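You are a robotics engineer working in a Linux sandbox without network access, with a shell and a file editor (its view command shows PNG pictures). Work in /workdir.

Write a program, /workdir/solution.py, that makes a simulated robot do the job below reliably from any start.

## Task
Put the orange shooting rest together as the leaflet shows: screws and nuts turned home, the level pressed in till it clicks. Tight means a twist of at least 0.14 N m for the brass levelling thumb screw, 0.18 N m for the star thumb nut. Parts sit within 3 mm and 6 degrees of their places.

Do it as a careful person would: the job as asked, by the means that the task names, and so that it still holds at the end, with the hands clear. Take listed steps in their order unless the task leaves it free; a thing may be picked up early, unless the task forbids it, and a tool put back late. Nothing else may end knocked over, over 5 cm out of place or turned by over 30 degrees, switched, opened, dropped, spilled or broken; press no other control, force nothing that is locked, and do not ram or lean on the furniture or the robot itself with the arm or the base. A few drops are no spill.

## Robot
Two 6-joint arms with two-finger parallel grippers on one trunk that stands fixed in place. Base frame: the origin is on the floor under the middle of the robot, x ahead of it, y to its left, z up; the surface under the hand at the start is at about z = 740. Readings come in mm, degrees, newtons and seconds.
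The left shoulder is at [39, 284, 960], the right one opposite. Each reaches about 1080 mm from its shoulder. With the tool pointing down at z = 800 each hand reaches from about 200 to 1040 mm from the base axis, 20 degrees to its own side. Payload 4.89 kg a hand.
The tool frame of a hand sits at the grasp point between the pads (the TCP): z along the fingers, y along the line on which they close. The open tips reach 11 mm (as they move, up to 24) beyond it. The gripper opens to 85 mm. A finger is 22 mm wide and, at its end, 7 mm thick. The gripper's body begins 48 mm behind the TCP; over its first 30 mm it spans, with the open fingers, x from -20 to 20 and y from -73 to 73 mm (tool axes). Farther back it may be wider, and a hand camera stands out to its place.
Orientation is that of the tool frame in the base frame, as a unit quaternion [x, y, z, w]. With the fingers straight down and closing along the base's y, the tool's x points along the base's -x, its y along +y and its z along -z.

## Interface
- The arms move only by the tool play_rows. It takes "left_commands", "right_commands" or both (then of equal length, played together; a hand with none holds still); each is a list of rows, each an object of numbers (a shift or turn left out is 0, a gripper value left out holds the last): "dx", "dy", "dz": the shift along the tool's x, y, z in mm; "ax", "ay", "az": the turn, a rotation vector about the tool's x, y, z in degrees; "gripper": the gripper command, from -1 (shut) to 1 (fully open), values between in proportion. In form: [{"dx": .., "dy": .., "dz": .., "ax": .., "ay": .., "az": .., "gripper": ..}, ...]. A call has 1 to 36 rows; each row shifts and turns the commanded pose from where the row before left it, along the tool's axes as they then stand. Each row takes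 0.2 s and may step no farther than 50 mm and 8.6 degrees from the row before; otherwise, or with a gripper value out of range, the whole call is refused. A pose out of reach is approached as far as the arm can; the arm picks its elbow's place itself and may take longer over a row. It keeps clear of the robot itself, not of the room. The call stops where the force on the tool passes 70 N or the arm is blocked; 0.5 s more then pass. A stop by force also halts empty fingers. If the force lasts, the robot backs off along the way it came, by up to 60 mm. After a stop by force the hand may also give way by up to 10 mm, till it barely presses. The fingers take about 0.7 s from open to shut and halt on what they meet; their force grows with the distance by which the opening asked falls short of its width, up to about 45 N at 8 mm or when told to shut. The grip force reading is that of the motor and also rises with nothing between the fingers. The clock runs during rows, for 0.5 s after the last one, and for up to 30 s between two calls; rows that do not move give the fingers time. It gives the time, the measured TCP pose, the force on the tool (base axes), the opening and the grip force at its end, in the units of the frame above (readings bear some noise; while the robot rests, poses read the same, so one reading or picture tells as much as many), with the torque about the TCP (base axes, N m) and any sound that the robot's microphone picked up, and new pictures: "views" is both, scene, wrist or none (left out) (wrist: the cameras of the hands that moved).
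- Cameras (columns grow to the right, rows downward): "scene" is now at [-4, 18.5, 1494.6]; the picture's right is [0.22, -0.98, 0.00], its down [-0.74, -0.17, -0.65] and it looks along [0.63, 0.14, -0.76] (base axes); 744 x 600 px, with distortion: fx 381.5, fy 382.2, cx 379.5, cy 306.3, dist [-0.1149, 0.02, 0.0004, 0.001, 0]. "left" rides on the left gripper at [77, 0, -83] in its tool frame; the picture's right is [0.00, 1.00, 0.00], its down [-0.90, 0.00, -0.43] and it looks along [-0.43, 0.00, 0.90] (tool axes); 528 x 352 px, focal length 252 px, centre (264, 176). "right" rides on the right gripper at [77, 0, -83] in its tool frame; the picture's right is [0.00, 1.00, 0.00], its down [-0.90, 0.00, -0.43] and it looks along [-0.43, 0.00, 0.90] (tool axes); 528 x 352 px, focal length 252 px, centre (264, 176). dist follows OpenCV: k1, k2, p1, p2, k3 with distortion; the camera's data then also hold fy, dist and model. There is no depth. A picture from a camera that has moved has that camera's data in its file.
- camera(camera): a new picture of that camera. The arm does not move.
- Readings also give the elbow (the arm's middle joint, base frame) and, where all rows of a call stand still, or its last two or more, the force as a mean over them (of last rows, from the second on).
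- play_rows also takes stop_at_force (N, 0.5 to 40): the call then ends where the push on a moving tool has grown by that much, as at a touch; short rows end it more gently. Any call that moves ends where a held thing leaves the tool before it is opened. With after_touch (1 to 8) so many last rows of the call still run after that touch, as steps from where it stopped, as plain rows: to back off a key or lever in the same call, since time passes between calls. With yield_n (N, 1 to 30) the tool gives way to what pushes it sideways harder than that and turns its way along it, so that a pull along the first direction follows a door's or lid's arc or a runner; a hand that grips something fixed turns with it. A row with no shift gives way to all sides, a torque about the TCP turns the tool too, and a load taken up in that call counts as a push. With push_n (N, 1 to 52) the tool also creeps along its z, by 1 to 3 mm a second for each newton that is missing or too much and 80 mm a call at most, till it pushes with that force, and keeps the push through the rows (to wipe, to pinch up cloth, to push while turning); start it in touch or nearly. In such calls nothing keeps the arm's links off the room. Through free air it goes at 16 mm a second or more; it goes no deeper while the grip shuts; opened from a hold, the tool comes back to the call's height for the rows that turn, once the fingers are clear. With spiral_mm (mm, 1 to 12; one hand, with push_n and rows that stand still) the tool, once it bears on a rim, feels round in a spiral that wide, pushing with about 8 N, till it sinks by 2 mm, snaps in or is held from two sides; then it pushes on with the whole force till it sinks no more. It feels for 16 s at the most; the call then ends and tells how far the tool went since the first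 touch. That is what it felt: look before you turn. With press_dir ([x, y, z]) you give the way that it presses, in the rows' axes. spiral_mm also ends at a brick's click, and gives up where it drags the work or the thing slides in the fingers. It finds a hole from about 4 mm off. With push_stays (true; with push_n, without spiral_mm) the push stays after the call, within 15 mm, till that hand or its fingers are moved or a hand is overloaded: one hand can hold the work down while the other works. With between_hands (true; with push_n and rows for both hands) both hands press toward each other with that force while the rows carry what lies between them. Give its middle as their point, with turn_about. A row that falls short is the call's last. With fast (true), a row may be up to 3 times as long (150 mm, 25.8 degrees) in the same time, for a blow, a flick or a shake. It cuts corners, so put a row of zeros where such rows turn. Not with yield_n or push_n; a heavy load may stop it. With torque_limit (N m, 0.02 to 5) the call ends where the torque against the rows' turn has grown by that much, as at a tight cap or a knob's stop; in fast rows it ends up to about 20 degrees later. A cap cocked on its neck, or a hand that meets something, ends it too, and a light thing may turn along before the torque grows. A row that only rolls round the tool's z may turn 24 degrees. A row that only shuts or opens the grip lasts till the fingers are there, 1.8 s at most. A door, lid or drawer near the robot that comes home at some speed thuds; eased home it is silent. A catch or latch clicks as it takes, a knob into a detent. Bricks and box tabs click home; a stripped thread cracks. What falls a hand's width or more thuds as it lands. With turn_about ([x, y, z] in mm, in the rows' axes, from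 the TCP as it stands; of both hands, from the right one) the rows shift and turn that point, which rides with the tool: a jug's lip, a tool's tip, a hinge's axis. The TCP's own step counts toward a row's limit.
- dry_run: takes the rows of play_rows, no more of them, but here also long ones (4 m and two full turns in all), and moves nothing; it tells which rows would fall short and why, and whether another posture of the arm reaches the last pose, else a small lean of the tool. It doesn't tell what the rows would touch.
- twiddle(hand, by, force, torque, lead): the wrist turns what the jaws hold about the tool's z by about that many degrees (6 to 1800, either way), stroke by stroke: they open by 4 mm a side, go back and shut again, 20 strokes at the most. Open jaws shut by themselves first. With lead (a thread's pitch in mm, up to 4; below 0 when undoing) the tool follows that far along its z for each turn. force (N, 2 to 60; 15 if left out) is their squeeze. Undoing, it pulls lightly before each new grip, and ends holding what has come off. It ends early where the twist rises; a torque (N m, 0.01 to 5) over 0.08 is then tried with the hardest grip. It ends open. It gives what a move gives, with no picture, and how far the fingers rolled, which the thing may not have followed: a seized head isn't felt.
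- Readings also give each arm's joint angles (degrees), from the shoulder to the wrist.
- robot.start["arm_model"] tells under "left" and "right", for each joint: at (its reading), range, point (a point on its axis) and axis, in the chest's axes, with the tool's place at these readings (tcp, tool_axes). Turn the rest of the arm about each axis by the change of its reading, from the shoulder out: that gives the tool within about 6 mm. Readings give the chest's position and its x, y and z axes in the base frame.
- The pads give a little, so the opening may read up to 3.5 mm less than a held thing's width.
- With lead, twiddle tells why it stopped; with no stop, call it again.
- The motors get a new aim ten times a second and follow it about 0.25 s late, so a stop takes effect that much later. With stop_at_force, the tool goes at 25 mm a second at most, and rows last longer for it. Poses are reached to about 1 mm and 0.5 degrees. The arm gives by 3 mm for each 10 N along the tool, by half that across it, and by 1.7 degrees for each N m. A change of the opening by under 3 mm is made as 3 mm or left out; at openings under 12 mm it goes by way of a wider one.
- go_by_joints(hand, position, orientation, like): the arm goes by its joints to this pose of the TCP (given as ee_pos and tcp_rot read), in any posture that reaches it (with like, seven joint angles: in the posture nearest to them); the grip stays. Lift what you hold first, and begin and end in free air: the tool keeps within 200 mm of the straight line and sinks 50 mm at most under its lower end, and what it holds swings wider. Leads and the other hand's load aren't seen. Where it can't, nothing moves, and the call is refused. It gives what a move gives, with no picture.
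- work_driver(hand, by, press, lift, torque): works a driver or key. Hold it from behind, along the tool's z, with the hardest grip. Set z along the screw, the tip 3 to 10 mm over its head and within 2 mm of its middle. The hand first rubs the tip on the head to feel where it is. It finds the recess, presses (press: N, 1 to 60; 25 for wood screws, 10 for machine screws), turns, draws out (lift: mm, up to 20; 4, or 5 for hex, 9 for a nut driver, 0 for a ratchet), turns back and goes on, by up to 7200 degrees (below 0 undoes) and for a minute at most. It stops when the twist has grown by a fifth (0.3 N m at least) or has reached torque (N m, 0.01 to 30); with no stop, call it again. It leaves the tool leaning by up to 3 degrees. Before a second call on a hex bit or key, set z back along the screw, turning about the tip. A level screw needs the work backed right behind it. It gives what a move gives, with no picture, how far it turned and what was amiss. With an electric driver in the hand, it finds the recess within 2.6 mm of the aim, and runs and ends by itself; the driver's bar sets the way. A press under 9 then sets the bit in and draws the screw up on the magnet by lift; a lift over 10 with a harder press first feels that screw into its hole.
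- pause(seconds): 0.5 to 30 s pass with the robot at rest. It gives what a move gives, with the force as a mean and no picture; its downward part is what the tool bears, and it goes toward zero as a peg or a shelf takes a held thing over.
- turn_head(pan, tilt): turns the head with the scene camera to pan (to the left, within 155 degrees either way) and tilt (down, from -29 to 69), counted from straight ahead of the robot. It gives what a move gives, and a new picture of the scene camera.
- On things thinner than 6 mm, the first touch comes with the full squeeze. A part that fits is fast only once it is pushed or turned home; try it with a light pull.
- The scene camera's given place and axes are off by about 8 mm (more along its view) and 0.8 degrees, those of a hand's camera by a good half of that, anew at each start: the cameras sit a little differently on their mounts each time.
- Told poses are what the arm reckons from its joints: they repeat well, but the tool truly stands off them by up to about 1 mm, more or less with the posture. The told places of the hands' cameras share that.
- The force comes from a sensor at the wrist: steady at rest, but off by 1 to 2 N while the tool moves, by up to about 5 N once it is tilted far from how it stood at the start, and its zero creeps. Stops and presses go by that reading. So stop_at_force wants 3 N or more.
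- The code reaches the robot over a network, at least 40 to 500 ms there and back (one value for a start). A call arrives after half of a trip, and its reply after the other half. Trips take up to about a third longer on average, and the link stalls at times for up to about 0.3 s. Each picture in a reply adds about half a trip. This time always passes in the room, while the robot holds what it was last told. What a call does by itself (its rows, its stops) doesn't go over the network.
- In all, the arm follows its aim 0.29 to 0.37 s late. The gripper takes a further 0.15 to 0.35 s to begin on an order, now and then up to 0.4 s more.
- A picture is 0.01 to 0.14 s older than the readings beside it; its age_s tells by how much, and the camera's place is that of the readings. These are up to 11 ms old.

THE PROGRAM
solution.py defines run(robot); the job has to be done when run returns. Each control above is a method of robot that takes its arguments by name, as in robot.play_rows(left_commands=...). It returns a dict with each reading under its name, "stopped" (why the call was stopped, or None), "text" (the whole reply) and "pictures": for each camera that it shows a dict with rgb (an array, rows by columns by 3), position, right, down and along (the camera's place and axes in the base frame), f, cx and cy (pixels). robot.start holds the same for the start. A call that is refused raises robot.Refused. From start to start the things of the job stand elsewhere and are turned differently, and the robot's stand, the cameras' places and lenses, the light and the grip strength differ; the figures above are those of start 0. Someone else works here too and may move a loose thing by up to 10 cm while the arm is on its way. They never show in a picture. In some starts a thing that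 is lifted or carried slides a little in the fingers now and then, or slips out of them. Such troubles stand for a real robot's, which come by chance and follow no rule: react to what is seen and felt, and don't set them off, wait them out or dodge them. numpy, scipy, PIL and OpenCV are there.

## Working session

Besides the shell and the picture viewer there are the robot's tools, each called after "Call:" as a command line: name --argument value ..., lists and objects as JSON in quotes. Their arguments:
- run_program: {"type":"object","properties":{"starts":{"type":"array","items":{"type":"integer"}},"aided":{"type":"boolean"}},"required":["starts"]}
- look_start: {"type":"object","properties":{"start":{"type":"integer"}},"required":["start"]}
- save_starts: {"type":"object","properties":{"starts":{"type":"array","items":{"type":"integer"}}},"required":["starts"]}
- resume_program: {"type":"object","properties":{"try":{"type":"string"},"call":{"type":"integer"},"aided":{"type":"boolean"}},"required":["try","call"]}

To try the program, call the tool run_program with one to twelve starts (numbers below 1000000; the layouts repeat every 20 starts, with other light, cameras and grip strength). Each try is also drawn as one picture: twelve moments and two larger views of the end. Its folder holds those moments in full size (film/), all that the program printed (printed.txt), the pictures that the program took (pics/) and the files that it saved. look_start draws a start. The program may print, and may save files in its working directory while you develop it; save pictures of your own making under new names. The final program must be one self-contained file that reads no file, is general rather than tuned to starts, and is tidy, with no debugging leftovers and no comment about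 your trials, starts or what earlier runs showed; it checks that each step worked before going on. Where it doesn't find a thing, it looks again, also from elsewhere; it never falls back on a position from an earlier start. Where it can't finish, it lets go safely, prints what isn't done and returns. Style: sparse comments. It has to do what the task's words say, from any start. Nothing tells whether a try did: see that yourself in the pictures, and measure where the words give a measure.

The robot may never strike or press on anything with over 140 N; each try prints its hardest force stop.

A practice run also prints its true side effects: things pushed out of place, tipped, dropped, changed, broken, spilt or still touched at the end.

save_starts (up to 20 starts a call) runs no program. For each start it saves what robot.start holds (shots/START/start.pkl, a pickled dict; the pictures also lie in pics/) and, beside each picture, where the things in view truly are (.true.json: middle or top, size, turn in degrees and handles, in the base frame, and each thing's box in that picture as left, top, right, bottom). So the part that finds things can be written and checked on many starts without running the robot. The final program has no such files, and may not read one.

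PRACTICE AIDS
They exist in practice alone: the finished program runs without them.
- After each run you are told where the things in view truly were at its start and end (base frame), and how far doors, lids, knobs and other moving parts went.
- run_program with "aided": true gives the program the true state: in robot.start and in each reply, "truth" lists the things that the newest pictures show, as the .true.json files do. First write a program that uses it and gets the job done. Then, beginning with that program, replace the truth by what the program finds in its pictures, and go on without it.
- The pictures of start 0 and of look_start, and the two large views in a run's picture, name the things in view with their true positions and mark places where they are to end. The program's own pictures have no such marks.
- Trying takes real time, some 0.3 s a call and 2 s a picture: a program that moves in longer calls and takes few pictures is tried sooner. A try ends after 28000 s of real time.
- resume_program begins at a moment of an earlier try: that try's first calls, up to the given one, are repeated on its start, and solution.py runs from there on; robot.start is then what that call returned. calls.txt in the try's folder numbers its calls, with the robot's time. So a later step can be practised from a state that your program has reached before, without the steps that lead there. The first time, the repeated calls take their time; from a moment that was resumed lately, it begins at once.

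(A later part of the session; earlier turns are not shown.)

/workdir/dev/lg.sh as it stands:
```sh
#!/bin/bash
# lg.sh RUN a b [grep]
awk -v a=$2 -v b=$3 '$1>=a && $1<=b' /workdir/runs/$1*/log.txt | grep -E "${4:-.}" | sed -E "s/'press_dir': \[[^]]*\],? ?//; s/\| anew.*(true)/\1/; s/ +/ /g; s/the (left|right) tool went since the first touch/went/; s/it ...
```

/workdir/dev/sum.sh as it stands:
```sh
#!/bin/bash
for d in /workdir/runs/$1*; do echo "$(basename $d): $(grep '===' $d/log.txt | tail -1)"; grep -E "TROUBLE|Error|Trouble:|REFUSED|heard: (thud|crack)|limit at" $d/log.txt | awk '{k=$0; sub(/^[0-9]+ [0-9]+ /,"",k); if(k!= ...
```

Call:
run_program --starts '[0,4,5,7,9,10,14,17]' --aided true

```text
start 0: the program ran to its end; ended at 1816 s after 549 calls; force stops 0; side effects: none; picture: runs/020_start0/film.png
truly, at the start (base frame, mm): brass thrust ring middle [630.0, 335.0, 764.0], turned -90.0 degrees; height wheel middle [640.0, 455.0, 767.0], turned -90.0 degrees; square column middle [744.0, 309.0, 803.0], turned 143.0 degrees; black bag cradle middle [734.0, -224.0, 779.0], turned 10.0 degrees; red tipped stop pin middle [760.0, 465.0, 798.0], turned -90.0 degrees; steel side jaw middle [464.0, -57.0, 759.0], turned -30.0 degrees; white nylon washer middle [595.0, -265.0, 765.0], turned -90.0 degrees; steel side jaw middle [477.0, -159.0, 762.0], turned -18.0 degrees; white nylon washer middle [540.0, -265.0, 765.0], turned -90.0 degrees; leather sand bag middle [725.0, -60.0, 780.0], turned 0.0 degrees; brass levelling thumb screw middle [459.0, 470.0, 751.0], turned 143.0 degrees; brass levelling thumb screw middle [455.0, 525.0, 751.0], turned -21.0 degrees; brass levelling thumb screw middle [438.0, 156.0, 755.0],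 turned -124.0 degrees; round spirit level middle [480.0, 225.0, 749.0], turned 88.0 degrees; star thumb nut middle [470.0, 352.0, 756.0], turned -28.0 degrees; star thumb nut middle [478.0, 3.0, 756.0], turned 58.0 degrees
truly, at the end (base frame, mm): brass thrust ring middle [676.0, 120.0, 810.0], turned -105.0 degrees; height wheel middle [675.0, 110.0, 819.0], turned -91.0 degrees; square column middle [676.0, 121.0, 823.0], turned 89.0 degrees; black bag cradle middle [704.0, 121.0, 869.0], turned -91.0 degrees; red tipped stop pin middle [760.0, 465.0, 798.0], turned -90.0 degrees; steel side jaw middle [675.0, 56.0, 892.0], turned -92.0 degrees; white nylon washer middle [658.0, 35.0, 753.0], turned 36.0 degrees; steel side jaw middle [677.0, 188.0, 892.0], turned 89.0 degrees; white nylon washer middle [678.0, 189.0, 883.0], turned -1.0 degrees; leather sand bag middle [725.0, -60.0, 780.0], turned 0.0 degrees; brass levelling thumb screw middle [737.0, 12.0, 777.0], turned -162.0 degrees; brass levelling thumb screw middle [551.0, 122.0, 777.0], turned -71.0 degrees; brass levelling thumb screw middle [739.0, 229.0, 777.0], turned -157.0 degrees; round spirit level middle [601.0, 121.0, 798.0], turned 72.0 degrees; star thumb nut middle [470.0, 352.0, 756.0], turned -28.0 degrees; star thumb nut middle [478.0, 3.0, 756.0], turned 58.0 degrees
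FAILED

start 4: the program ran to its end; ended at 2348 s after 783 calls; force stops 0; side effects: none; picture: runs/020_start4/film.png
truly, at the start (base frame, mm): brass thrust ring middle [780.0, 185.0, 764.0], turned -90.0 degrees; height wheel middle [790.0, 305.0, 767.0], turned -90.0 degrees; square column middle [900.0, 190.0, 803.0], turned -90.0 degrees; black bag cradle middle [944.0, -398.0, 781.0], turned -58.0 degrees; red tipped stop pin middle [910.0, 315.0, 798.0], turned -90.0 degrees; steel side jaw middle [610.0, -33.0, 754.0], turned 93.0 degrees; white nylon washer middle [745.0, -415.0, 765.0], turned -90.0 degrees; steel side jaw middle [677.0, -481.0, 762.0], turned -157.0 degrees; white nylon washer middle [690.0, -415.0, 765.0], turned -90.0 degrees; leather sand bag middle [869.0, -235.0, 780.0], turned 21.0 degrees; brass levelling thumb screw middle [649.0, 351.0, 767.0], turned 86.0 degrees; brass levelling thumb screw middle [610.0, 252.0, 751.0], turned 95.0 degrees; brass levelling thumb screw middle [662.0, 130.0, 767.0], turned 77.0 degrees; round spirit level middle [592.0, 185.0, 749.0], turned -99.0 degrees; star thumb nut middle [697.0, -187.0, 768.0], turned 73.0 degrees; star thumb nut middle [585.0, 129.0, 756.0], turned -161.0 degrees
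truly, at the end (base frame, mm): brass thrust ring middle [826.0, -30.0, 810.0], turned -105.0 degrees; height wheel middle [826.0, -40.0, 819.0], turned -90.0 degrees; square column middle [826.0, -29.0, 823.0], turned -90.0 degrees; black bag cradle middle [854.0, -29.0, 869.0], turned -90.0 degrees; red tipped stop pin middle [903.0, -30.0, 918.0], turned -104.0 degrees; steel side jaw middle [826.0, -94.0, 892.0], turned -90.0 degrees; steel side jaw middle [827.0, 36.0, 892.0], turned 88.0 degrees; leather sand bag middle [826.0, -29.0, 906.0], turned 90.0 degrees; brass levelling thumb screw middle [701.0, -29.0, 777.0], turned -91.0 degrees; brass levelling thumb screw middle [889.0, 78.0, 777.0], turned 172.0 degrees; brass levelling thumb screw middle [888.0, -138.0, 777.0], turned 166.0 degrees; round spirit level middle [751.0, -30.0, 798.0], turned -113.0 degrees; star thumb nut middle [826.0, -97.0, 901.0], turned 87.0 degrees; star thumb nut middle [827.0, 39.0, 901.0], turned -166.0 degrees; patch tin middle [715.0, 590.0, 767.0], turned -90.0 degrees

start 5: the program ran to its end; ended at 2234 s after 668 calls; force stops 0; side effects: none; picture: runs/020_start5/film.png
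truly, at the start (base frame, mm): brass thrust ring middle [680.0, 335.0, 764.0], turned -90.0 degrees; height wheel middle [690.0, 455.0, 767.0], turned -90.0 degrees; square column middle [830.0, 262.0, 772.0], turned 51.0 degrees; black bag cradle middle [806.0, -209.0, 782.0], turned -113.0 degrees; red tipped stop pin middle [810.0, 465.0, 798.0], turned -90.0 degrees; steel side jaw middle [537.0, -195.0, 764.0], turned -104.0 degrees; white nylon washer middle [645.0, -265.0, 765.0], turned -90.0 degrees; steel side jaw middle [497.0, -136.0, 754.0], turned -89.0 degrees; white nylon washer middle [590.0, -265.0, 765.0], turned -90.0 degrees; leather sand bag middle [775.0, -60.0, 780.0], turned 0.0 degrees; brass levelling thumb screw middle [503.0, 495.0, 751.0], turned -79.0 degrees; brass levelling thumb screw middle [497.0, 166.0, 751.0], turned 60.0 degrees; brass levelling thumb screw middle [502.0, 285.0, 755.0], turned 45.0 degrees; round spirit level middle [509.0, 188.0, 749.0], turned 30.0 degrees; star thumb nut middle [529.0, 389.0, 756.0], turned 82.0 degrees; star thumb nut middle [480.0, -55.0, 756.0], turned -161.0 degrees
truly, at the end (base frame, mm): brass thrust ring middle [725.0, 120.0, 810.0], turned -105.0 degrees; height wheel middle [725.0, 109.0, 819.0], turned -90.0 degrees; square column middle [725.0, 120.0, 823.0], turned -180.0 degrees; black bag cradle middle [753.0, 120.0, 869.0], turned -90.0 degrees; red tipped stop pin middle [801.0, 119.0, 918.0], turned -119.0 degrees; steel side jaw middle [725.0, 55.0, 892.0], turned -90.0 degrees; steel side jaw middle [726.0, 185.0, 892.0], turned 88.0 degrees; leather sand bag middle [726.0, 120.0, 907.0], turned -90.0 degrees; brass levelling thumb screw middle [786.0, 228.0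, 777.0], turned -174.0 degrees; brass levelling thumb screw middle [600.0, 119.0, 777.0], turned 7.0 degrees; brass levelling thumb screw middle [788.0, 12.0, 777.0], turned 71.0 degrees; round spirit level middle [650.0, 119.0, 798.0], turned 30.0 degrees; star thumb nut middle [725.0, 188.0, 901.0], turned 72.0 degrees; star thumb nut middle [725.0, 52.0, 901.0], turned -130.0 degrees; patch tin middle [615.0, 740.0, 767.0], turned -90.0 degrees; brass rod guide middle [615.0, 645.0, 767.0], turned -90.0 degrees

start 7: the program ran to its end; ended at 2292 s after 666 calls; force stops 0; side effects: none; picture: runs/020_start7/film.png
truly, at the start (base frame, mm): brass thrust ring middle [730.0, 235.0, 764.0], turned -90.0 degrees; height wheel middle [740.0, 355.0, 767.0], turned -90.0 degrees; square column middle [830.0, 182.0, 799.0], turned 1.0 degrees; black bag cradle middle [824.0, -305.0, 775.0], turned -129.0 degrees; red tipped stop pin middle [860.0, 365.0, 798.0], turned -90.0 degrees; steel side jaw middle [656.0, -155.0, 766.0], turned 106.0 degrees; white nylon washer middle [695.0, -365.0, 765.0], turned -90.0 degrees; steel side jaw middle [581.0, -250.0, 762.0], turned 64.0 degrees; white nylon washer middle [640.0, -365.0, 765.0], turned -90.0 degrees; leather sand bag middle [793.0, -158.0, 780.0], turned -3.0 degrees; brass levelling thumb screw middle [560.0, 355.0, 751.0], turned 27.0 degrees; brass levelling thumb screw middle [539.0, 416.0, 751.0], turned -47.0 degrees; brass levelling thumb screw middle [595.0, -53.0, 767.0], turned -161.0 degrees; round spirit level middle [538.0, -25.0, 749.0], turned -35.0 degrees; star thumb nut middle [541.0, 92.0, 756.0], turned 142.0 degrees; star thumb nut middle [538.0, 168.0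, 756.0], turned 21.0 degrees
truly, at the end (base frame, mm): brass thrust ring middle [776.0, 22.0, 810.0], turned -106.0 degrees; height wheel middle [776.0, 11.0, 819.0], turned -90.0 degrees; square column middle [776.0, 22.0, 823.0], turned 0.0 degrees; black bag cradle middle [804.0, 22.0, 869.0], turned -90.0 degrees; red tipped stop pin middle [852.0, 22.0, 918.0], turned -60.0 degrees; steel side jaw middle [777.0, 87.0, 892.0], turned 87.0 degrees; steel side jaw middle [777.0, -43.0, 892.0], turned -91.0 degrees; leather sand bag middle [776.0, 21.0, 906.0], turned 89.0 degrees; brass levelling thumb screw middle [650.0, 22.0, 777.0], turned -100.0 degrees; brass levelling thumb screw middle [839.0, 129.0, 777.0], turned -100.0 degrees; brass levelling thumb screw middle [837.0, -87.0, 777.0], turned -146.0 degrees; round spirit level middle [700.0, 22.0, 798.0], turned -23.0 degrees; star thumb nut middle [776.0, -46.0, 901.0], turned 84.0 degrees; star thumb nut middle [777.0, 90.0, 901.0], turned 2.0 degrees; patch tin middle [665.0, 640.0, 767.0], turned -90.0 degrees; brass rod guide middle [665.0, 545.0, 767.0], turned -90.0 degrees

start 9: the program ran to its end; ended at 2277 s after 676 calls; force stops 0; side effects: none; picture: runs/020_start9/film.png
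truly, at the start (base frame, mm): brass thrust ring middle [680.0, 235.0, 764.0], turned -90.0 degrees; height wheel middle [690.0, 355.0, 767.0], turned -90.0 degrees; square column middle [758.0, 213.0, 799.0], turned 163.0 degrees; black bag cradle middle [773.0, -300.0, 787.0], turned -90.0 degrees; red tipped stop pin middle [810.0, 365.0, 798.0], turned -90.0 degrees; steel side jaw middle [528.0, -80.0, 762.0], turned 114.0 degrees; white nylon washer middle [645.0, -365.0, 765.0], turned -90.0 degrees; steel side jaw middle [532.0, -198.0, 762.0], turned -109.0 degrees; white nylon washer middle [590.0, -365.0, 765.0], turned -90.0 degrees; leather sand bag middle [762.0, -161.0, 780.0], turned -23.0 degrees; brass levelling thumb screw middle [504.0, 276.0, 751.0], turned -119.0 degrees; brass levelling thumb screw middle [475.0, 63.0, 751.0], turned -108.0 degrees; brass levelling thumb screw middle [501.0, 431.0, 755.0], turned 114.0 degrees; round spirit level middle [506.0, 41.0, 749.0], turned -83.0 degrees; star thumb nut middle [495.0, -4.0, 756.0], turned -32.0 degrees; star thumb nut middle [482.0, 192.0, 756.0], turned -153.0 degrees
truly, at the end (base frame, mm): brass thrust ring middle [723.0, 19.0, 810.0], turned -105.0 degrees; height wheel middle [724.0, 9.0, 819.0], turned -90.0 degrees; square column middle [723.0, 19.0, 823.0], turned 179.0 degrees; black bag cradle middle [751.0, 18.0, 869.0], turned -91.0 degrees; red tipped stop pin middle [800.0, 18.0, 918.0], turned -105.0 degrees; steel side jaw middle [725.0, 84.0, 892.0], turned 89.0 degrees; steel side jaw middle [723.0, -46.0, 892.0], turned -93.0 degrees; leather sand bag middle [723.0, 19.0, 906.0], turned 89.0 degrees; brass levelling thumb screw middle [788.0, -88.0, 777.0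], turned -145.0 degrees; brass levelling thumb screw middle [784.0, 128.0, 777.0], turned -159.0 degrees; brass levelling thumb screw middle [599.0, 17.0, 777.0], turned 171.0 degrees; round spirit level middle [649.0, 18.0, 798.0], turned 120.0 degrees; star thumb nut middle [723.0, -49.0, 901.0], turned -34.0 degrees; star thumb nut middle [725.0, 87.0, 901.0], turned -165.0 degrees; patch tin middle [615.0, 640.0, 767.0], turned -90.0 degrees; brass rod guide middle [615.0, 545.0, 767.0], turned -90.0 degrees

start 10: the program ran to its end; ended at 2140 s after 624 calls; force stops 0; side effects: none; picture: runs/020_start10/film.png
truly, at the start (base frame, mm): brass thrust ring middle [580.0, 235.0, 764.0], turned -90.0 degrees; height wheel middle [590.0, 355.0, 767.0], turned -90.0 degrees; square column middle [711.0, 200.0, 799.0], turned 21.0 degrees; black bag cradle middle [672.0, -390.0, 786.0], turned -99.0 degrees; red tipped stop pin middle [710.0, 365.0, 798.0], turned -90.0 degrees; steel side jaw middle [429.0, -113.0, 762.0], turned 161.0 degrees; white nylon washer middle [545.0, -365.0, 765.0], turned -90.0 degrees; steel side jaw middle [431.0, -343.0, 763.0], turned 122.0 degrees; white nylon washer middle [490.0, -365.0, 765.0], turned -90.0 degrees; leather sand bag middle [675.0, -160.0, 780.0], turned 0.0 degrees; brass levelling thumb screw middle [403.0, 204.0, 751.0], turned -109.0 degrees; brass levelling thumb screw middle [512.0, 270.0, 767.0], turned 76.0 degrees; brass levelling thumb screw middle [388.0, 122.0, 751.0], turned 109.0 degrees; round spirit level middle [429.0, 382.0, 749.0], turned 98.0 degrees; star thumb nut middle [530.0, -159.0, 768.0], turned 101.0 degrees; star thumb nut middle [426.0, -233.0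, 756.0], turned -146.0 degrees
truly, at the end (base frame, mm): brass thrust ring middle [625.0, 20.0, 810.0], turned -121.0 degrees; height wheel middle [626.0, 10.0, 819.0], turned -90.0 degrees; square column middle [625.0, 21.0, 823.0], turned 0.0 degrees; black bag cradle middle [653.0, 20.0, 869.0], turned -91.0 degrees; red tipped stop pin middle [701.0, 19.0, 918.0], turned -106.0 degrees; steel side jaw middle [627.0, 85.0, 892.0], turned 89.0 degrees; white nylon washer middle [627.0, 88.0, 883.0], turned 20.0 degrees; steel side jaw middle [625.0, -44.0, 892.0], turned -90.0 degrees; leather sand bag middle [626.0, 20.0, 906.0], turned 89.0 degrees; brass levelling thumb screw middle [688.0, -88.0, 777.0], turned 96.0 degrees; brass levelling thumb screw middle [501.0, 21.0, 777.0], turned -144.0 degrees; brass levelling thumb screw middle [688.0, 128.0, 777.0], turned 172.0 degrees; round spirit level middle [551.0, 21.0, 798.0], turned 73.0 degrees; star thumb nut middle [627.0, 88.0, 904.0], turned -101.0 degrees; star thumb nut middle [624.0, -48.0, 901.0], turned -137.0 degrees; patch tin middle [515.0, 640.0, 767.0], turned -90.0 degrees

start 14: the program ran to its end; ended at 1324 s after 389 calls; force stops 0; side effects: none; picture: runs/020_start14/film.png
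truly, at the start (base frame, mm): brass thrust ring middle [730.0, 235.0, 764.0], turned -90.0 degrees; height wheel middle [740.0, 355.0, 767.0], turned -90.0 degrees; square column middle [825.0, 214.0, 803.0], turned -122.0 degrees; black bag cradle middle [857.0, -310.0, 782.0], turned 20.0 degrees; red tipped stop pin middle [860.0, 365.0, 798.0], turned -90.0 degrees; steel side jaw middle [535.0, -43.0, 754.0], turned -58.0 degrees; white nylon washer middle [695.0, -365.0, 765.0], turned -90.0 degrees; steel side jaw middle [690.0, -302.0, 766.0], turned 148.0 degrees; white nylon washer middle [640.0, -365.0, 765.0], turned -90.0 degrees; leather sand bag middle [825.0, -160.0, 780.0], turned 0.0 degrees; brass levelling thumb screw middle [549.0, 449.0, 751.0], turned 114.0 degrees; brass levelling thumb screw middle [578.0, 260.0, 750.0], turned 98.0 degrees; brass levelling thumb screw middle [562.0, 153.0, 755.0], turned 31.0 degrees; round spirit level middle [543.0, 397.0, 749.0], turned 155.0 degrees; star thumb nut middle [605.0, 75.0, 768.0], turned -173.0 degrees; star thumb nut middle [585.0, -211.0, 756.0], turned -123.0 degrees
truly, at the end (base frame, mm): brass thrust ring middle [832.0, -27.0, 754.0], turned 23.0 degrees; height wheel middle [740.0, 355.0, 767.0], turned -90.0 degrees; square column middle [790.0, 175.0, 772.0], turned -75.0 degrees; black bag cradle middle [854.0, -311.0, 782.0], turned 17.0 degrees; red tipped stop pin middle [860.0, 365.0, 798.0], turned -90.0 degrees; steel side jaw middle [446.0, -43.0, 754.0], turned -50.0 degrees; white nylon washer middle [695.0, -365.0, 765.0], turned -90.0 degrees; steel side jaw middle [690.0, -302.0, 766.0], turned 148.0 degrees; white nylon washer middle [640.0, -365.0, 765.0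], turned -90.0 degrees; leather sand bag middle [825.0, -160.0, 780.0], turned 0.0 degrees; brass levelling thumb screw middle [632.0, 45.0, 777.0], turned 106.0 degrees; brass levelling thumb screw middle [823.0, 146.0, 777.0], turned -89.0 degrees; brass levelling thumb screw middle [816.0, -70.0, 777.0], turned 81.0 degrees; round spirit level middle [697.0, -8.0, 761.0], turned -100.0 degrees; star thumb nut middle [605.0, 75.0, 768.0], turned -173.0 degrees; star thumb nut middle [585.0, -211.0, 756.0], turned -123.0 degrees
FAILED

start 17: the program ran to its end; ended at 2152 s after 638 calls; force stops 0; side effects: none; picture: runs/020_start17/film.png
truly, at the start (base frame, mm): brass thrust ring middle [730.0, 285.0, 764.0], turned -90.0 degrees; height wheel middle [740.0, 405.0, 767.0], turned -90.0 degrees; square column middle [797.0, 287.0, 799.0], turned 162.0 degrees; black bag cradle middle [845.0, -277.0, 781.0], turned 177.0 degrees; red tipped stop pin middle [860.0, 415.0, 798.0], turned -90.0 degrees; steel side jaw middle [698.0, -372.0, 763.0], turned 48.0 degrees; white nylon washer middle [695.0, -315.0, 765.0], turned -90.0 degrees; steel side jaw middle [580.0, -337.0, 762.0], turned 121.0 degrees; white nylon washer middle [640.0, -315.0, 765.0], turned -90.0 degrees; leather sand bag middle [776.0, -113.0, 780.0], turned 178.0 degrees; brass levelling thumb screw middle [649.0, 349.0, 779.0], turned -178.0 degrees; brass levelling thumb screw middle [608.0, 283.0, 767.0], turned -116.0 degrees; brass levelling thumb screw middle [597.0, 134.0, 756.0], turned -151.0 degrees; round spirit level middle [537.0, 199.0, 749.0], turned -46.0 degrees; star thumb nut middle [526.0, 43.0, 756.0], turned 83.0 degrees; star thumb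 nut middle [585.0, 209.0, 756.0], turned 113.0 degrees
truly, at the end (base frame, mm): height wheel middle [775.0, 60.0, 819.0], turned -90.0 degrees; square column middle [774.0, 70.0, 823.0], turned 179.0 degrees; black bag cradle middle [802.0, 70.0, 869.0], turned -90.0 degrees; red tipped stop pin middle [850.0, 70.0, 918.0], turned -120.0 degrees; steel side jaw middle [774.0, 5.0, 892.0], turned -91.0 degrees; steel side jaw middle [775.0, 135.0, 892.0], turned 88.0 degrees; leather sand bag middle [774.0, 70.0, 906.0], turned -91.0 degrees; brass levelling thumb screw middle [837.0, 178.0, 777.0], turned 176.0 degrees; brass levelling thumb screw middle [837.0, -38.0, 777.0], turned -174.0 degrees; brass levelling thumb screw middle [649.0, 70.0, 777.0], turned 36.0 degrees; round spirit level middle [699.0, 70.0, 798.0], turned -45.0 degrees; star thumb nut middle [774.0, 2.0, 901.0], turned -129.0 degrees; star thumb nut middle [775.0, 138.0, 901.0], turned 118.0 degrees; patch tin middle [665.0, 690.0, 767.0], turned -90.0 degrees; brass rod guide middle [665.0, 595.0, 767.0], turned -90.0 degrees
```

```bash
cd /workdir && N=12 dev/sum.sh 020
```

```text
020_start0: 477 1651 === checkpoint step 11 call 477 pics 112 cpu 82
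   403 1462 TROUBLE the jaw slipped out of the fingers
   493 1695    . play r 35  [675.9  53.8 948.2] F [-0.7  1.9 -0.1] gap 0.0 heard: thud | STOP34 the held thing left the tool
   493 1695 TROUBLE the washer slipped out of the fingers
   508 1722 TROUBLE there is no way to grip the washer
   <run_path>.Trouble: the washer would not go into its place
020_start10: 623 2133 === checkpoint step 16 call 623 pics 139 cpu 89
   532 1896 TROUBLE the nut slipped out of the fingers
020_start14: 274 1072 === checkpoint step 4 call 274 pics 63 cpu 53
   298 1123 TROUBLE the ring did not go in
   327 1184 TROUBLE the ring slipped out of the fingers
   352 1235 TROUBLE there is no way to grip the ring
   <run_path>.Trouble: the ring would not go into its place
020_start17: 637 2145 === checkpoint step 16 call 637 pics 139 cpu 86
   521 1733 TROUBLE the nut slipped out of the fingers
   522 1735 TROUBLE the right arm did not arrive: stopped in row 3 (right hand): the held thing left the tool; the commanded pose 
020_start4: 782 2341 === checkpoint step 16 call 782 pics 167 cpu 108
   155 672 TROUBLE the screw slipped out of the fingers
   682 2152 TROUBLE the bag is stuck
   718 2221 TROUBLE the bag is not where it was
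020_start5: 667 2228 === checkpoint step 16 call 667 pics 143 cpu 98
020_start7: 665 2285 === checkpoint step 16 call 665 pics 141 cpu 99
   518 1776 TROUBLE the nut is stuck
   628 2199 TROUBLE the pin did not go in
020_start9: 675 2269 === checkpoint step 16 call 675 pics 148 cpu 91
   265 1077 TROUBLE the level cannot be put there as it is held
```

```bash
cd /workdir && W=170 dev/lg.sh 020_start14 170 300 | grep -v "twid" | head -70
```

```text
173 704 reach screw q 0.76 [-0.4 -0.1 -0.1] true d[-0.5 1.4 0.9] tilt 0/0 yaw 103
184 885 turned 2140.0 8.4 True
189 891 study screw kept 408 0.71 [-125.3 -0.1 1.4] tilt 1 yaw 0 true d[-0.7 1.2 0.5] tilt 0/1 yaw 108
189 891 guide [-1. 0.7 -0.3] [ 0. -0. -0.1]
189 891 SEATED screw [-125.3 -0.1 1.4] tilt 1 yaw 0 misfit 1.1 0.6 [ 0. -0. 1.1] true d[-0.7 1.2 0.5] tilt 0/1 yaw 108
189 891 === checkpoint step 3 call 189 pics 49 cpu 44
194 905 study level kept 297 0.59 [-232.1 375.5 8.3] tilt 175 yaw -180 true d[0.6 0.6 2.3] tilt 180/175 yaw 155
194 905 MOVE level left w 22 lean 135 tilt 41>45 from [-232.1 375.5 8.3] tilt 175 yaw -180 to [-280. 32.3 -1.1] tilt 90 yaw -72 
197 916 reach level q 0.77 [-0.3 0.6 -0.3] true d[0.3 1.1 2.1] tilt 180/176 yaw 155
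206 930 . play l 1 [545.9 410.6 769.5] F [ 0.8 -0.2 -0.8] gap 21.3 
210 943 still level q 0.40 [-0.3 0.2 -0.3] [-0. 0.3 -0. ] true d[0.2 3. 1.4] tilt 94/90 yaw 0
214 948 . play l 19 {'stop_at_force': 4.0} [494.9 60.3 767.1] F [1.7 0.7 0.2] gap 21.3 STOP6 touch
214 948 height 1.4 0.0 0.0
221 958 study level kept 266 0.56 [-278. 31.5 -1. ] tilt 89 yaw -90 true d[-0. 1.4 0.7] tilt 90/89 yaw 1
221 958 MOVE level left w 22 lean 45 tilt 44>45 from [-278. 31.5 -1. ] tilt 89 yaw -89 to [-75.3 0. 35.4] tilt 0 yaw 0 
224 965 reach level q 0.61 [ 0.1 -0.9 -0. ] true d[0.1 0.5 0.6] tilt 90/90 yaw 1
233 978 . play l 1 [497.7 20.2 767.7] F [ 0.4 -0.8 0.6] gap 21.6 
237 990 still level q 0.48 [-0.4 0.4 -0.3] [ 0.4 0.3 -0.4] true d[-0.4 0.8 1.4] tilt 3/1 yaw 71
237 990 SLID? level q 0.62 [0.1 0.4 0.1] [ 1. 5.2 -1.1] true d[-0.9 1. 0.7] tilt 3/5 yaw 71
237 990 guide [ 0.9 -0.5 0.2] [-0.1 0.1 0. ]
240 994 . play l 25 {'stop_at_force': 4.0} [686. 28.5 825.3] F [ 0.8 0.8 -0.8] gap 21.6 STOP9 touch
240 994 height 6.8 2.5 7.5
241 1012 . play l 2 {'push_n': 8, 'spiral_mm': 4} [682.3 30. 819.5] F [ 12.6 -10.7 7.9] gap 21.3 went: [-3.2, 1.7, -0.9]
241 1012 height 1.7
242 1015 . play l 10 {'push_n': 35, } [679.3 31.4 809.6] F [ 2.6 -2.1 32.6] gap 21.3 heard: snap
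249 1026 study level kept -98 -0.18 [-80.4 2.7 30.1] tilt 4 yaw 0 true d[ 7.7 -6.9 -5.8] tilt 0/4 yaw 70
249 1026 guide [-0.9 0.5 -1.5] [-0.1 0.1 1. ]
249 1026 SEATED level [-88.5 11.3 36.5] tilt 1 yaw 0 misfit 17.4 1.0 [-12.9 11.5 2.5] true d[0.3 1.4 0.7] tilt 0/1 yaw 70
249 1026 MOVE level right w 22 lean 0 tilt 1>0 from [-88.5 11.3 36.5] tilt 1 yaw 0 to [-75.4 0. 34. ] tilt 0 yaw 1 
253 1042 reach level q 0.83 [-0.5 -0.1 -0.2] true d[-0.2 1.3 0.5] tilt 0/1 yaw 70
260 1053 . play r 1 [687.5 31.6 823. ] F [ 2. -2.4 0.2] gap 21.6 
263 1056 still level q 0.69 [0.4 0.9 0.3] [ 0.2 0.6 -0. ] true d[-0.6 1.6 1.2] tilt 2/1 yaw 71
263 1056 SLID? level q 0.77 [-0.1 0.9 1.3] [ 0.4 3. -0. ] true d[-0.3 1.7 0.3] tilt 2/3 yaw 71
263 1056 guide [0.3 1.5 0.2] [-0. -0. 0.6]
267 1063 . play r 25 {'stop_at_force': 4.0} [701. 22.8 822.9] F [0.4 0.6 1.1] gap 21.6 STOP14 touch
267 1063 height 1.9 2.5 7.5
274 1072 study level kept 352 0.69 [-74.5 1.4 35.5] tilt 1 yaw 0 true d[0.4 0.5 0.7] tilt 5/1 yaw 72
274 1072 guide [ 0.9 0.5 -0.7] [-0. 0.1 -0.5]
274 1072 SEATED level [-74.5 1.4 35.5] tilt 1 yaw 0 misfit 2.1 0.9 [-0.4 -0.6 2. ] true d[0.4 0.5 0.7] tilt 5/1 yaw 72
274 1072 === checkpoint step 4 call 274 pics 63 cpu 53
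279 1087 study ring kept 953 0.79 [-44.9 215. 10.6] tilt 1 yaw 0 true d[0.2 1.2 1.2] tilt 0/1 yaw -90
279 1087 MOVE ring left w 54 lean 0 tilt 1>0 from [-44.9 215. 10.6] tilt 1 yaw 0 to [ 0.9 3.6 53.3] tilt 0 yaw 1 
282 1091 reach ring q 0.79 [ 0.1 -0.3 -0.3] true d[0.2 0.9 0.9] tilt 0/1 yaw -90
289 1103 . play l 1 [730.1 235.7 782.2] F [0.6 0. 2.3] gap 54.0 
292 1110 still ring q 0.72 [0.1 1.2 0.1] [-0.1 0.3 -0. ] true d[-0.2 1.3 1.7] tilt 1/1 yaw -104
292 1110 guide [ 0.4 0.1 -1.7] [-0.1 0. 0.1]
296 1115 . play l 32 {'stop_at_force': 4.0} [775.2 22.4 838.5] F [1.6 0. 2.4] gap 54.0 STOP9 touch
296 1115 height 15.3 4 16
297 1122 . play l 2 {'push_n': 8, 'spiral_mm': 4} [777.3 19.9 836.7] F [ 2. -0.5 1.1] gap 54.0 went: [2.2, -2.4, -1.6] | STOP2 sank
297 1122 height 13.5
298 1123 TROUBLE the ring did not go in
```

View /workdir/runs/020_start14/film.png

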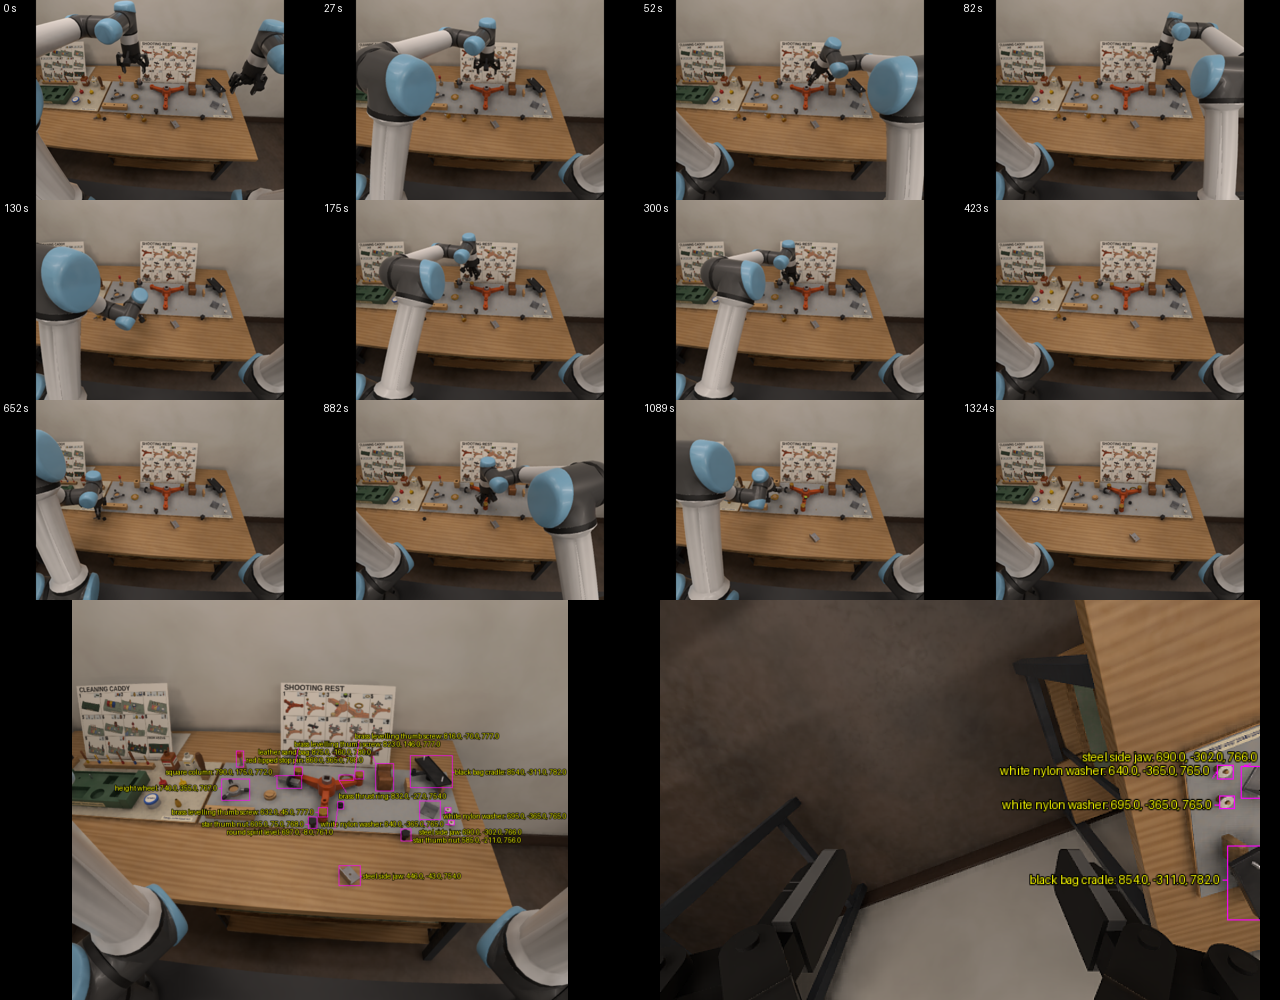

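```bash
cd /workdir && W=175 dev/lg.sh 020_start10 505 580 | head -60; echo; W=175 dev/lg.sh 020_start0 477 512 | head -30
```

```text
507 1728 study nut kept 76 0.15 [ 1.6 70.5 135.6] tilt 1 yaw -92 true d[-1.6 1.3 0.6] tilt 0/1 yaw -103
507 1728 guide [ 1.6 -0.2 -0.2] [ 0.1 0.1 -1.4]
507 1728 guide [0.5 0.2 0.5] [ 0.3 0.1 -1. ]
507 1728 SEATED nut [ 4.8 68. 135.4] tilt 2 yaw -51 misfit 2.5 30.1 [0.4 0.7 2.5] true d[ 2. -0.5 0.4] tilt 0/2 yaw -103
507 1728 === checkpoint step 13 call 507 pics 113 cpu 80
513 1743 study nut kept 434 0.66 [-198.8 -253.4 -12.4] tilt 1 yaw -19 true d[ 1.9 -0.9 0.6] tilt 0/1 yaw -146
513 1743 MOVE nut right w 28 lean 0 tilt 1>1 from [-198.8 -253.4 -12.4] tilt 1 yaw -19 to [ -2.8 -67.5 133.7] tilt 1 yaw 87 
516 1748 reach nut q 0.64 [ 0.6 0.4 -0.4] true d[ 2.3 -0.5 0.1] tilt 0/0 yaw -146
524 1762 . play r 1 [ 427.5 -234. 788. ] F [ 0.5 -0.2 0.9] gap 28.7 
527 1770 still nut q 0.46 [-0.1 -0.5 -0.1] [ 0.4 -0.3 -0.1] true d[2. 0.2 0.3] tilt 1/1 yaw -111
527 1770 guide [ 1.7 -0.3 0.2] [0. 0.1 0.8]
527 1770 guide [ 0. -0.1 -0.1] [-0.3 0.3 -0.3]
529 1776 . play r 30 {'stop_at_force': 4.0} [625.8 -46.9 938.9] F [-0.3 -1.1 1.1] gap 28.7 STOP18 touch
529 1776 height 5.1 5.5 13.6
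530 1836 . twid r 0 {'hand': 'right', 'by': 720, 'force': 20, 'torque': 0.25, 'lead': 1.0} [625.7 -47.5 942.2] F [-0.2 -0.9 0.3] gap 42.9 fingers rolled: 720.0 | strokes: 6
532 1896 . twid r 0 {'hand': 'right', 'by': 720, 'force': 20, 'torque': 0.25, 'lead': 1.0} [627.1 -47.6 943.3] F [-0.1 -0.4 0.9] gap 0.0 fingers rolled: 700.0 | strokes: 5 | s
532 1896 TROUBLE the nut slipped out of the fingers
537 1903 study nut kept -125 -0.32 [ -0.6 -67.4 -0.7] tilt 2 yaw 37 true d[ 4.5 1.3 -134.8] tilt 0/2 yaw -64
547 1919 study nut kept 261 0.46 [ -2.8 -67.6 135.1] tilt 1 yaw -10 true d[2.1 0.2 1. ] tilt 0/1 yaw -64
547 1919 guide [-0.3 -0.3 0.5] [ 0.2 -0. 0.4]
547 1919 guide [-0.4 -0.2 0.3] [-0.3 -0. -0.2]
547 1919 SEATED nut [ -2.8 -67.6 135.1] tilt 1 yaw -10 misfit 1.5 25.4 [0.7 1. 0.6] true d[2.1 0.2 1. ] tilt 0/1 yaw -64
547 1919 MOVE nut right w 28 lean 0 tilt 1>1 from [ -3. -67.7 135.1] tilt 1 yaw 88 to [ -3. -67.7 135.1] tilt 1 yaw 88 
550 1924 reach nut q 0.26 [ 0.3 -0.2 0.1] true d[1.1 1.3 1.1] tilt 0/1 yaw -64
558 1989 . twid r 0 {'hand': 'right', 'by': 720, 'force': 20, 'torque': 0.25, 'lead': 1.0} [623.8 -46.7 937.7] F [-0.2 -0.8 0.8] gap 43.2 fingers rolled: 720.0 | strokes: 6
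560 2006 . twid r 0 {'hand': 'right', 'by': 720, 'force': 20, 'torque': 0.25, 'lead': 1.0} [622.3 -47. 935.6] F [ 0.2 -1.1 0.5] gap 42.9 fingers rolled: 81.0 | strokes: 3 | st
562 2010 turned 960.0 1.2 True
567 2016 study nut kept 134 0.23 [ -2.7 -68.5 134.1] tilt 1 yaw 84 true d[-0.6 -0.7 2.1] tilt 0/1 yaw -137
567 2016 guide [ 0.1 0.8 -0. ] [-0. -0.1 1. ]
567 2016 guide [ 0.1 0. -0.2] [ 0.2 -0.3 0.1]
567 2016 SEATED nut [ -1.6 -67.5 132.6] tilt 1 yaw -10 misfit 1.7 26.5 [ 0. -0. -1.6] true d[ 1.4 -0.9 0.6] tilt 0/1 yaw -137
567 2016 === checkpoint step 14 call 567 pics 127 cpu 85
571 2023 study bag kept 2123 0.64 [ 49.8 -179.6 1.4] tilt 0 yaw -0 true d[0.3 0.2 1.2] tilt 0/0 yaw 0
571 2023 MOVE bag right w 50 lean 0 tilt 0>1 from [ 49.8 -179.6 1.4] tilt 0 yaw -0 to [ -0.4 0.4 127.1] tilt 1 yaw 89 
574 2028 reach bag q 0.65 [ 1. -0.3 -0.9] true d[ 1.2 -0.1 0.2] tilt 0/0 yaw 0

477 1651 study washer kept 145 0.55 [ 3.1 68.9 130. ] tilt 1 yaw -0 true d[0.7 0.5 1.4] tilt 0/1 yaw -1
477 1651 guide [-0.6 0.4 0.1] [-0.2 0. -0.2]
477 1651 guide [0. 0.2 0.3] [ 0.1 -0.2 -0.1]
477 1651 SEATED washer [ 3.1 68.9 130. ] tilt 1 yaw -0 misfit 1.1 0.4 [ 0.5 1. -0. ] true d[0.7 0.5 1.4] tilt 0/1 yaw -1
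477 1651 === checkpoint step 11 call 477 pics 112 cpu 82
483 1666 study washer kept 202 0.61 [ -80. -385.1 12.4] tilt 3 yaw 0 true d[0.8 0.4 1.8] tilt 0/3 yaw -90
483 1666 MOVE washer right w 20 lean 0 tilt 5>1 from [ -79.8 -385. 12.3] tilt 5 yaw -0 to [ -0.6 -66.5 131.5] tilt 1 yaw 89 
486 1672 reach washer q 0.67 [0.2 0.2 0. ] true d[1. 0.6 1.8] tilt 0/5 yaw -90
491 1684 . play r 1 [ 593.7 -264.2 787.2] F [0.2 1.4 0.5] gap 20.0 
493 1695 . play r 35 [675.9 53.8 948.2] F [-0.7 1.9 -0.1] gap 0.0 heard: thud | STOP34 the held thing left the tool
493 1695 TROUBLE the washer slipped out of the fingers
498 1704 study washer kept -100 -0.45 [ -0.8 -67.9 -0.6] tilt 1 yaw -0 true d[16.8 17.7 0.8] tilt 180/1 yaw 36
508 1722 study washer kept 145 0.65 [-16.9 -84.8 -0.3] tilt 2 yaw -60 true d[0.7 0.7 1.1] tilt 180/2 yaw 36
508 1722 TROUBLE there is no way to grip the washer
512 1731 study washer kept 138 0.62 [-16.5 -84.8 -0.5] tilt 2 yaw -0 true d[1. 0.7 0.9] tilt 180/2 yaw 36
512 1731 TROUBLE there is no way to grip the washer
```

```bash
cd /workdir && W=260 dev/lg.sh 020_start10 478 507 | head -30; echo; grep -h "turned" runs/020*/log.txt | awk '{printf "%s/%s%s ",$4,$5,($6=="True"?"":"F")}'; echo; grep -h -A0 "twid" runs/020_start10/log.txt | sed -n '10,20p' | sed -E "s/\{.*\}//" | cut -c1-330
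```

```text
480 1563 study washer kept 183 0.65 [ 1.1 -68. 130.3] tilt 0 yaw 0 true d[ 0.7 -0.1 1.3] tilt 0/0 yaw 21
480 1563 guide [-0.3 -0.8 -1.2] [-0. -0. 0.1]
480 1563 guide [-0.1 -0.2 0.5] [-0.5 -0.3 -0.1]
480 1563 SEATED washer [ 1.1 -68. 130.3] tilt 0 yaw 0 misfit 0.7 0.4 [-0.1 -0.6 0.1] true d[ 0.7 -0.1 1.3] tilt 0/0 yaw 21
480 1563 === checkpoint step 12 call 480 pics 109 cpu 77
480 1563 MOVE nut right w 28 lean 0 tilt 1>0 from [ -94.7 -179.4 -0.4] tilt 1 yaw 11 to [ 1.2 68. 133.2] tilt 0 yaw -90 
483 1569 reach nut q 0.64 [ 0.5 -0.2 -0.2] true d[ 2.1 -0.1 0.4] tilt 0/2 yaw 101
491 1583 . play r 1 [ 530.2 -159.4 799.8] F [ 0. -0.4 0.4] gap 28.4 
494 1592 still nut q 0.54 [ 0.2 -0.8 0.2] [-0.2 -0.3 -0.1] true d[ 2. 1.6 -0.3] tilt 1/0 yaw 145
494 1592 guide [ 0.8 0.4 -0.3] [ 0.1 -0. -0.2]
494 1592 guide [-0.1 -0. -0.3] [-0.7 0.7 0. ]
497 1598 . play r 30 {'stop_at_force': 4.0} [627.2 89.4 943.9] F [ 0.4 -0.5 2.3] gap 28.4 STOP12 touch
497 1598 height 10.9 5.5 13.6
498 1604 . play r 2 {'push_n': 8, 'spiral_mm': 4} [627.7 93.5 935.4] F [-0.4 -3.8 2.5] gap 28.4 went: [0.3, 3.3, -7.3] | STOP2 sank
498 1604 height 2.5
499 1657 . twid r 0 {'hand': 'right', 'by': 720, 'force': 20, 'torque': 0.25, 'lead': 1.0} [626.2 91. 930.4] F [ 0. -0.9 0.7] gap 41.9 fingers rolled: 720.0 | strokes: 6
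500 1710 . twid r 0 {'hand': 'right', 'by': 720, 'force': 20, 'torque': 0.25, 'lead': 1.0} [629.1 88.8 928.9] F [-0.2 -1. 0. ] gap 42.2 fingers rolled: 562.0 | strokes: 6 | stopped: the twist at the wrist rose to the torque asked for
502 1713 turned 1282.0 2.5 True
507 1728 study nut kept 76 0.15 [ 1.6 70.5 135.6] tilt 1 yaw -92 true d[-1.6 1.3 0.6] tilt 0/1 yaw -103
507 1728 guide [ 1.6 -0.2 -0.2] [ 0.1 0.1 -1.4]
507 1728 guide [0.5 0.2 0.5] [ 0.3 0.1 -1. ]
507 1728 SEATED nut [ 4.8 68. 135.4] tilt 2 yaw -51 misfit 2.5 30.1 [0.4 0.7 2.5] true d[ 2. -0.5 0.4] tilt 0/2 yaw -103
507 1728 === checkpoint step 13 call 507 pics 113 cpu 80

2140.0/8.0 2140.0/8.0 2140.0/7.8 2131.0/8.3 2131.0/7.8 2400.0/8.3 1282.0/2.5 960.0/1.2 2130.0/8.4 2131.0/7.6 2140.0/8.4 2121.0/8.3 2130.0/8.1 2140.0/8.1 2400.0/4.3 2400.0/4.8 2131.0/8.4 2140.0/7.5 2131.0/7.9 2400.0/6.0 2400.0/4.9 2140.0/8.0 2140.0/8.1 2131.0/8.4 2400.0/5.1 240/0.3 2400.0/6.1 2131.0/7.8 2131.0/7.6 2131.0/8.0 2113.0/6.2 240/0.4 2400.0/4.0 2130.0/7.4 2130.0/7.9 2131.0/7.6 2400.0/6.4 2400.0/5.4 
208 910    . twid l 0  [501.2  21.3 816.2] F [0.2 0.5 0.2] gap 43.9 fingers rolled: 720.0 | strokes: 6
209 965    . twid l 0  [500.4  21.6 814.4] F [0.2 0.1 0.8] gap 43.9 fingers rolled: 720.0 | strokes: 6
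211 979    . twid l 0  [501.9  20.9 812.8] F [-0.3  0.8  0.4] gap 43.9 fingers rolled: 8.0 | strokes: 2 | stopped: the twist at the wrist rose to the torque asked for
--
499 1657    . twid r 0  [626.2  91.  930.4] F [ 0.  -0.9  0.7] gap 41.9 fingers rolled: 720.0 | strokes: 6
500 1710    . twid r 0  [629.1  88.8 928.9] F [-0.2 -1.   0. ] gap 42.2 fingers rolled: 562.0 | strokes: 6 | stopped: the twist at the wrist rose to the torque asked for
--
530 1836    . twid r 0  [625.7 -47.5 942.2] F [-0.2 -0.9  0.3] gap 42.9 fingers rolled: 720.0 | strokes: 6
532 1896    . twid r 0  [627.1 -47.6 943.3] F [-0.1 -0.4  0.9] gap 0.0 fingers rolled: 700.0 | strokes: 5 | stopped: the grip shut on nothing
--
558 1989    . twid r 0  [623.8 -46.7 937.7] F [-0.2 -0.8  0.8] gap 43.2 fingers rolled: 720.0 | strokes: 6
```

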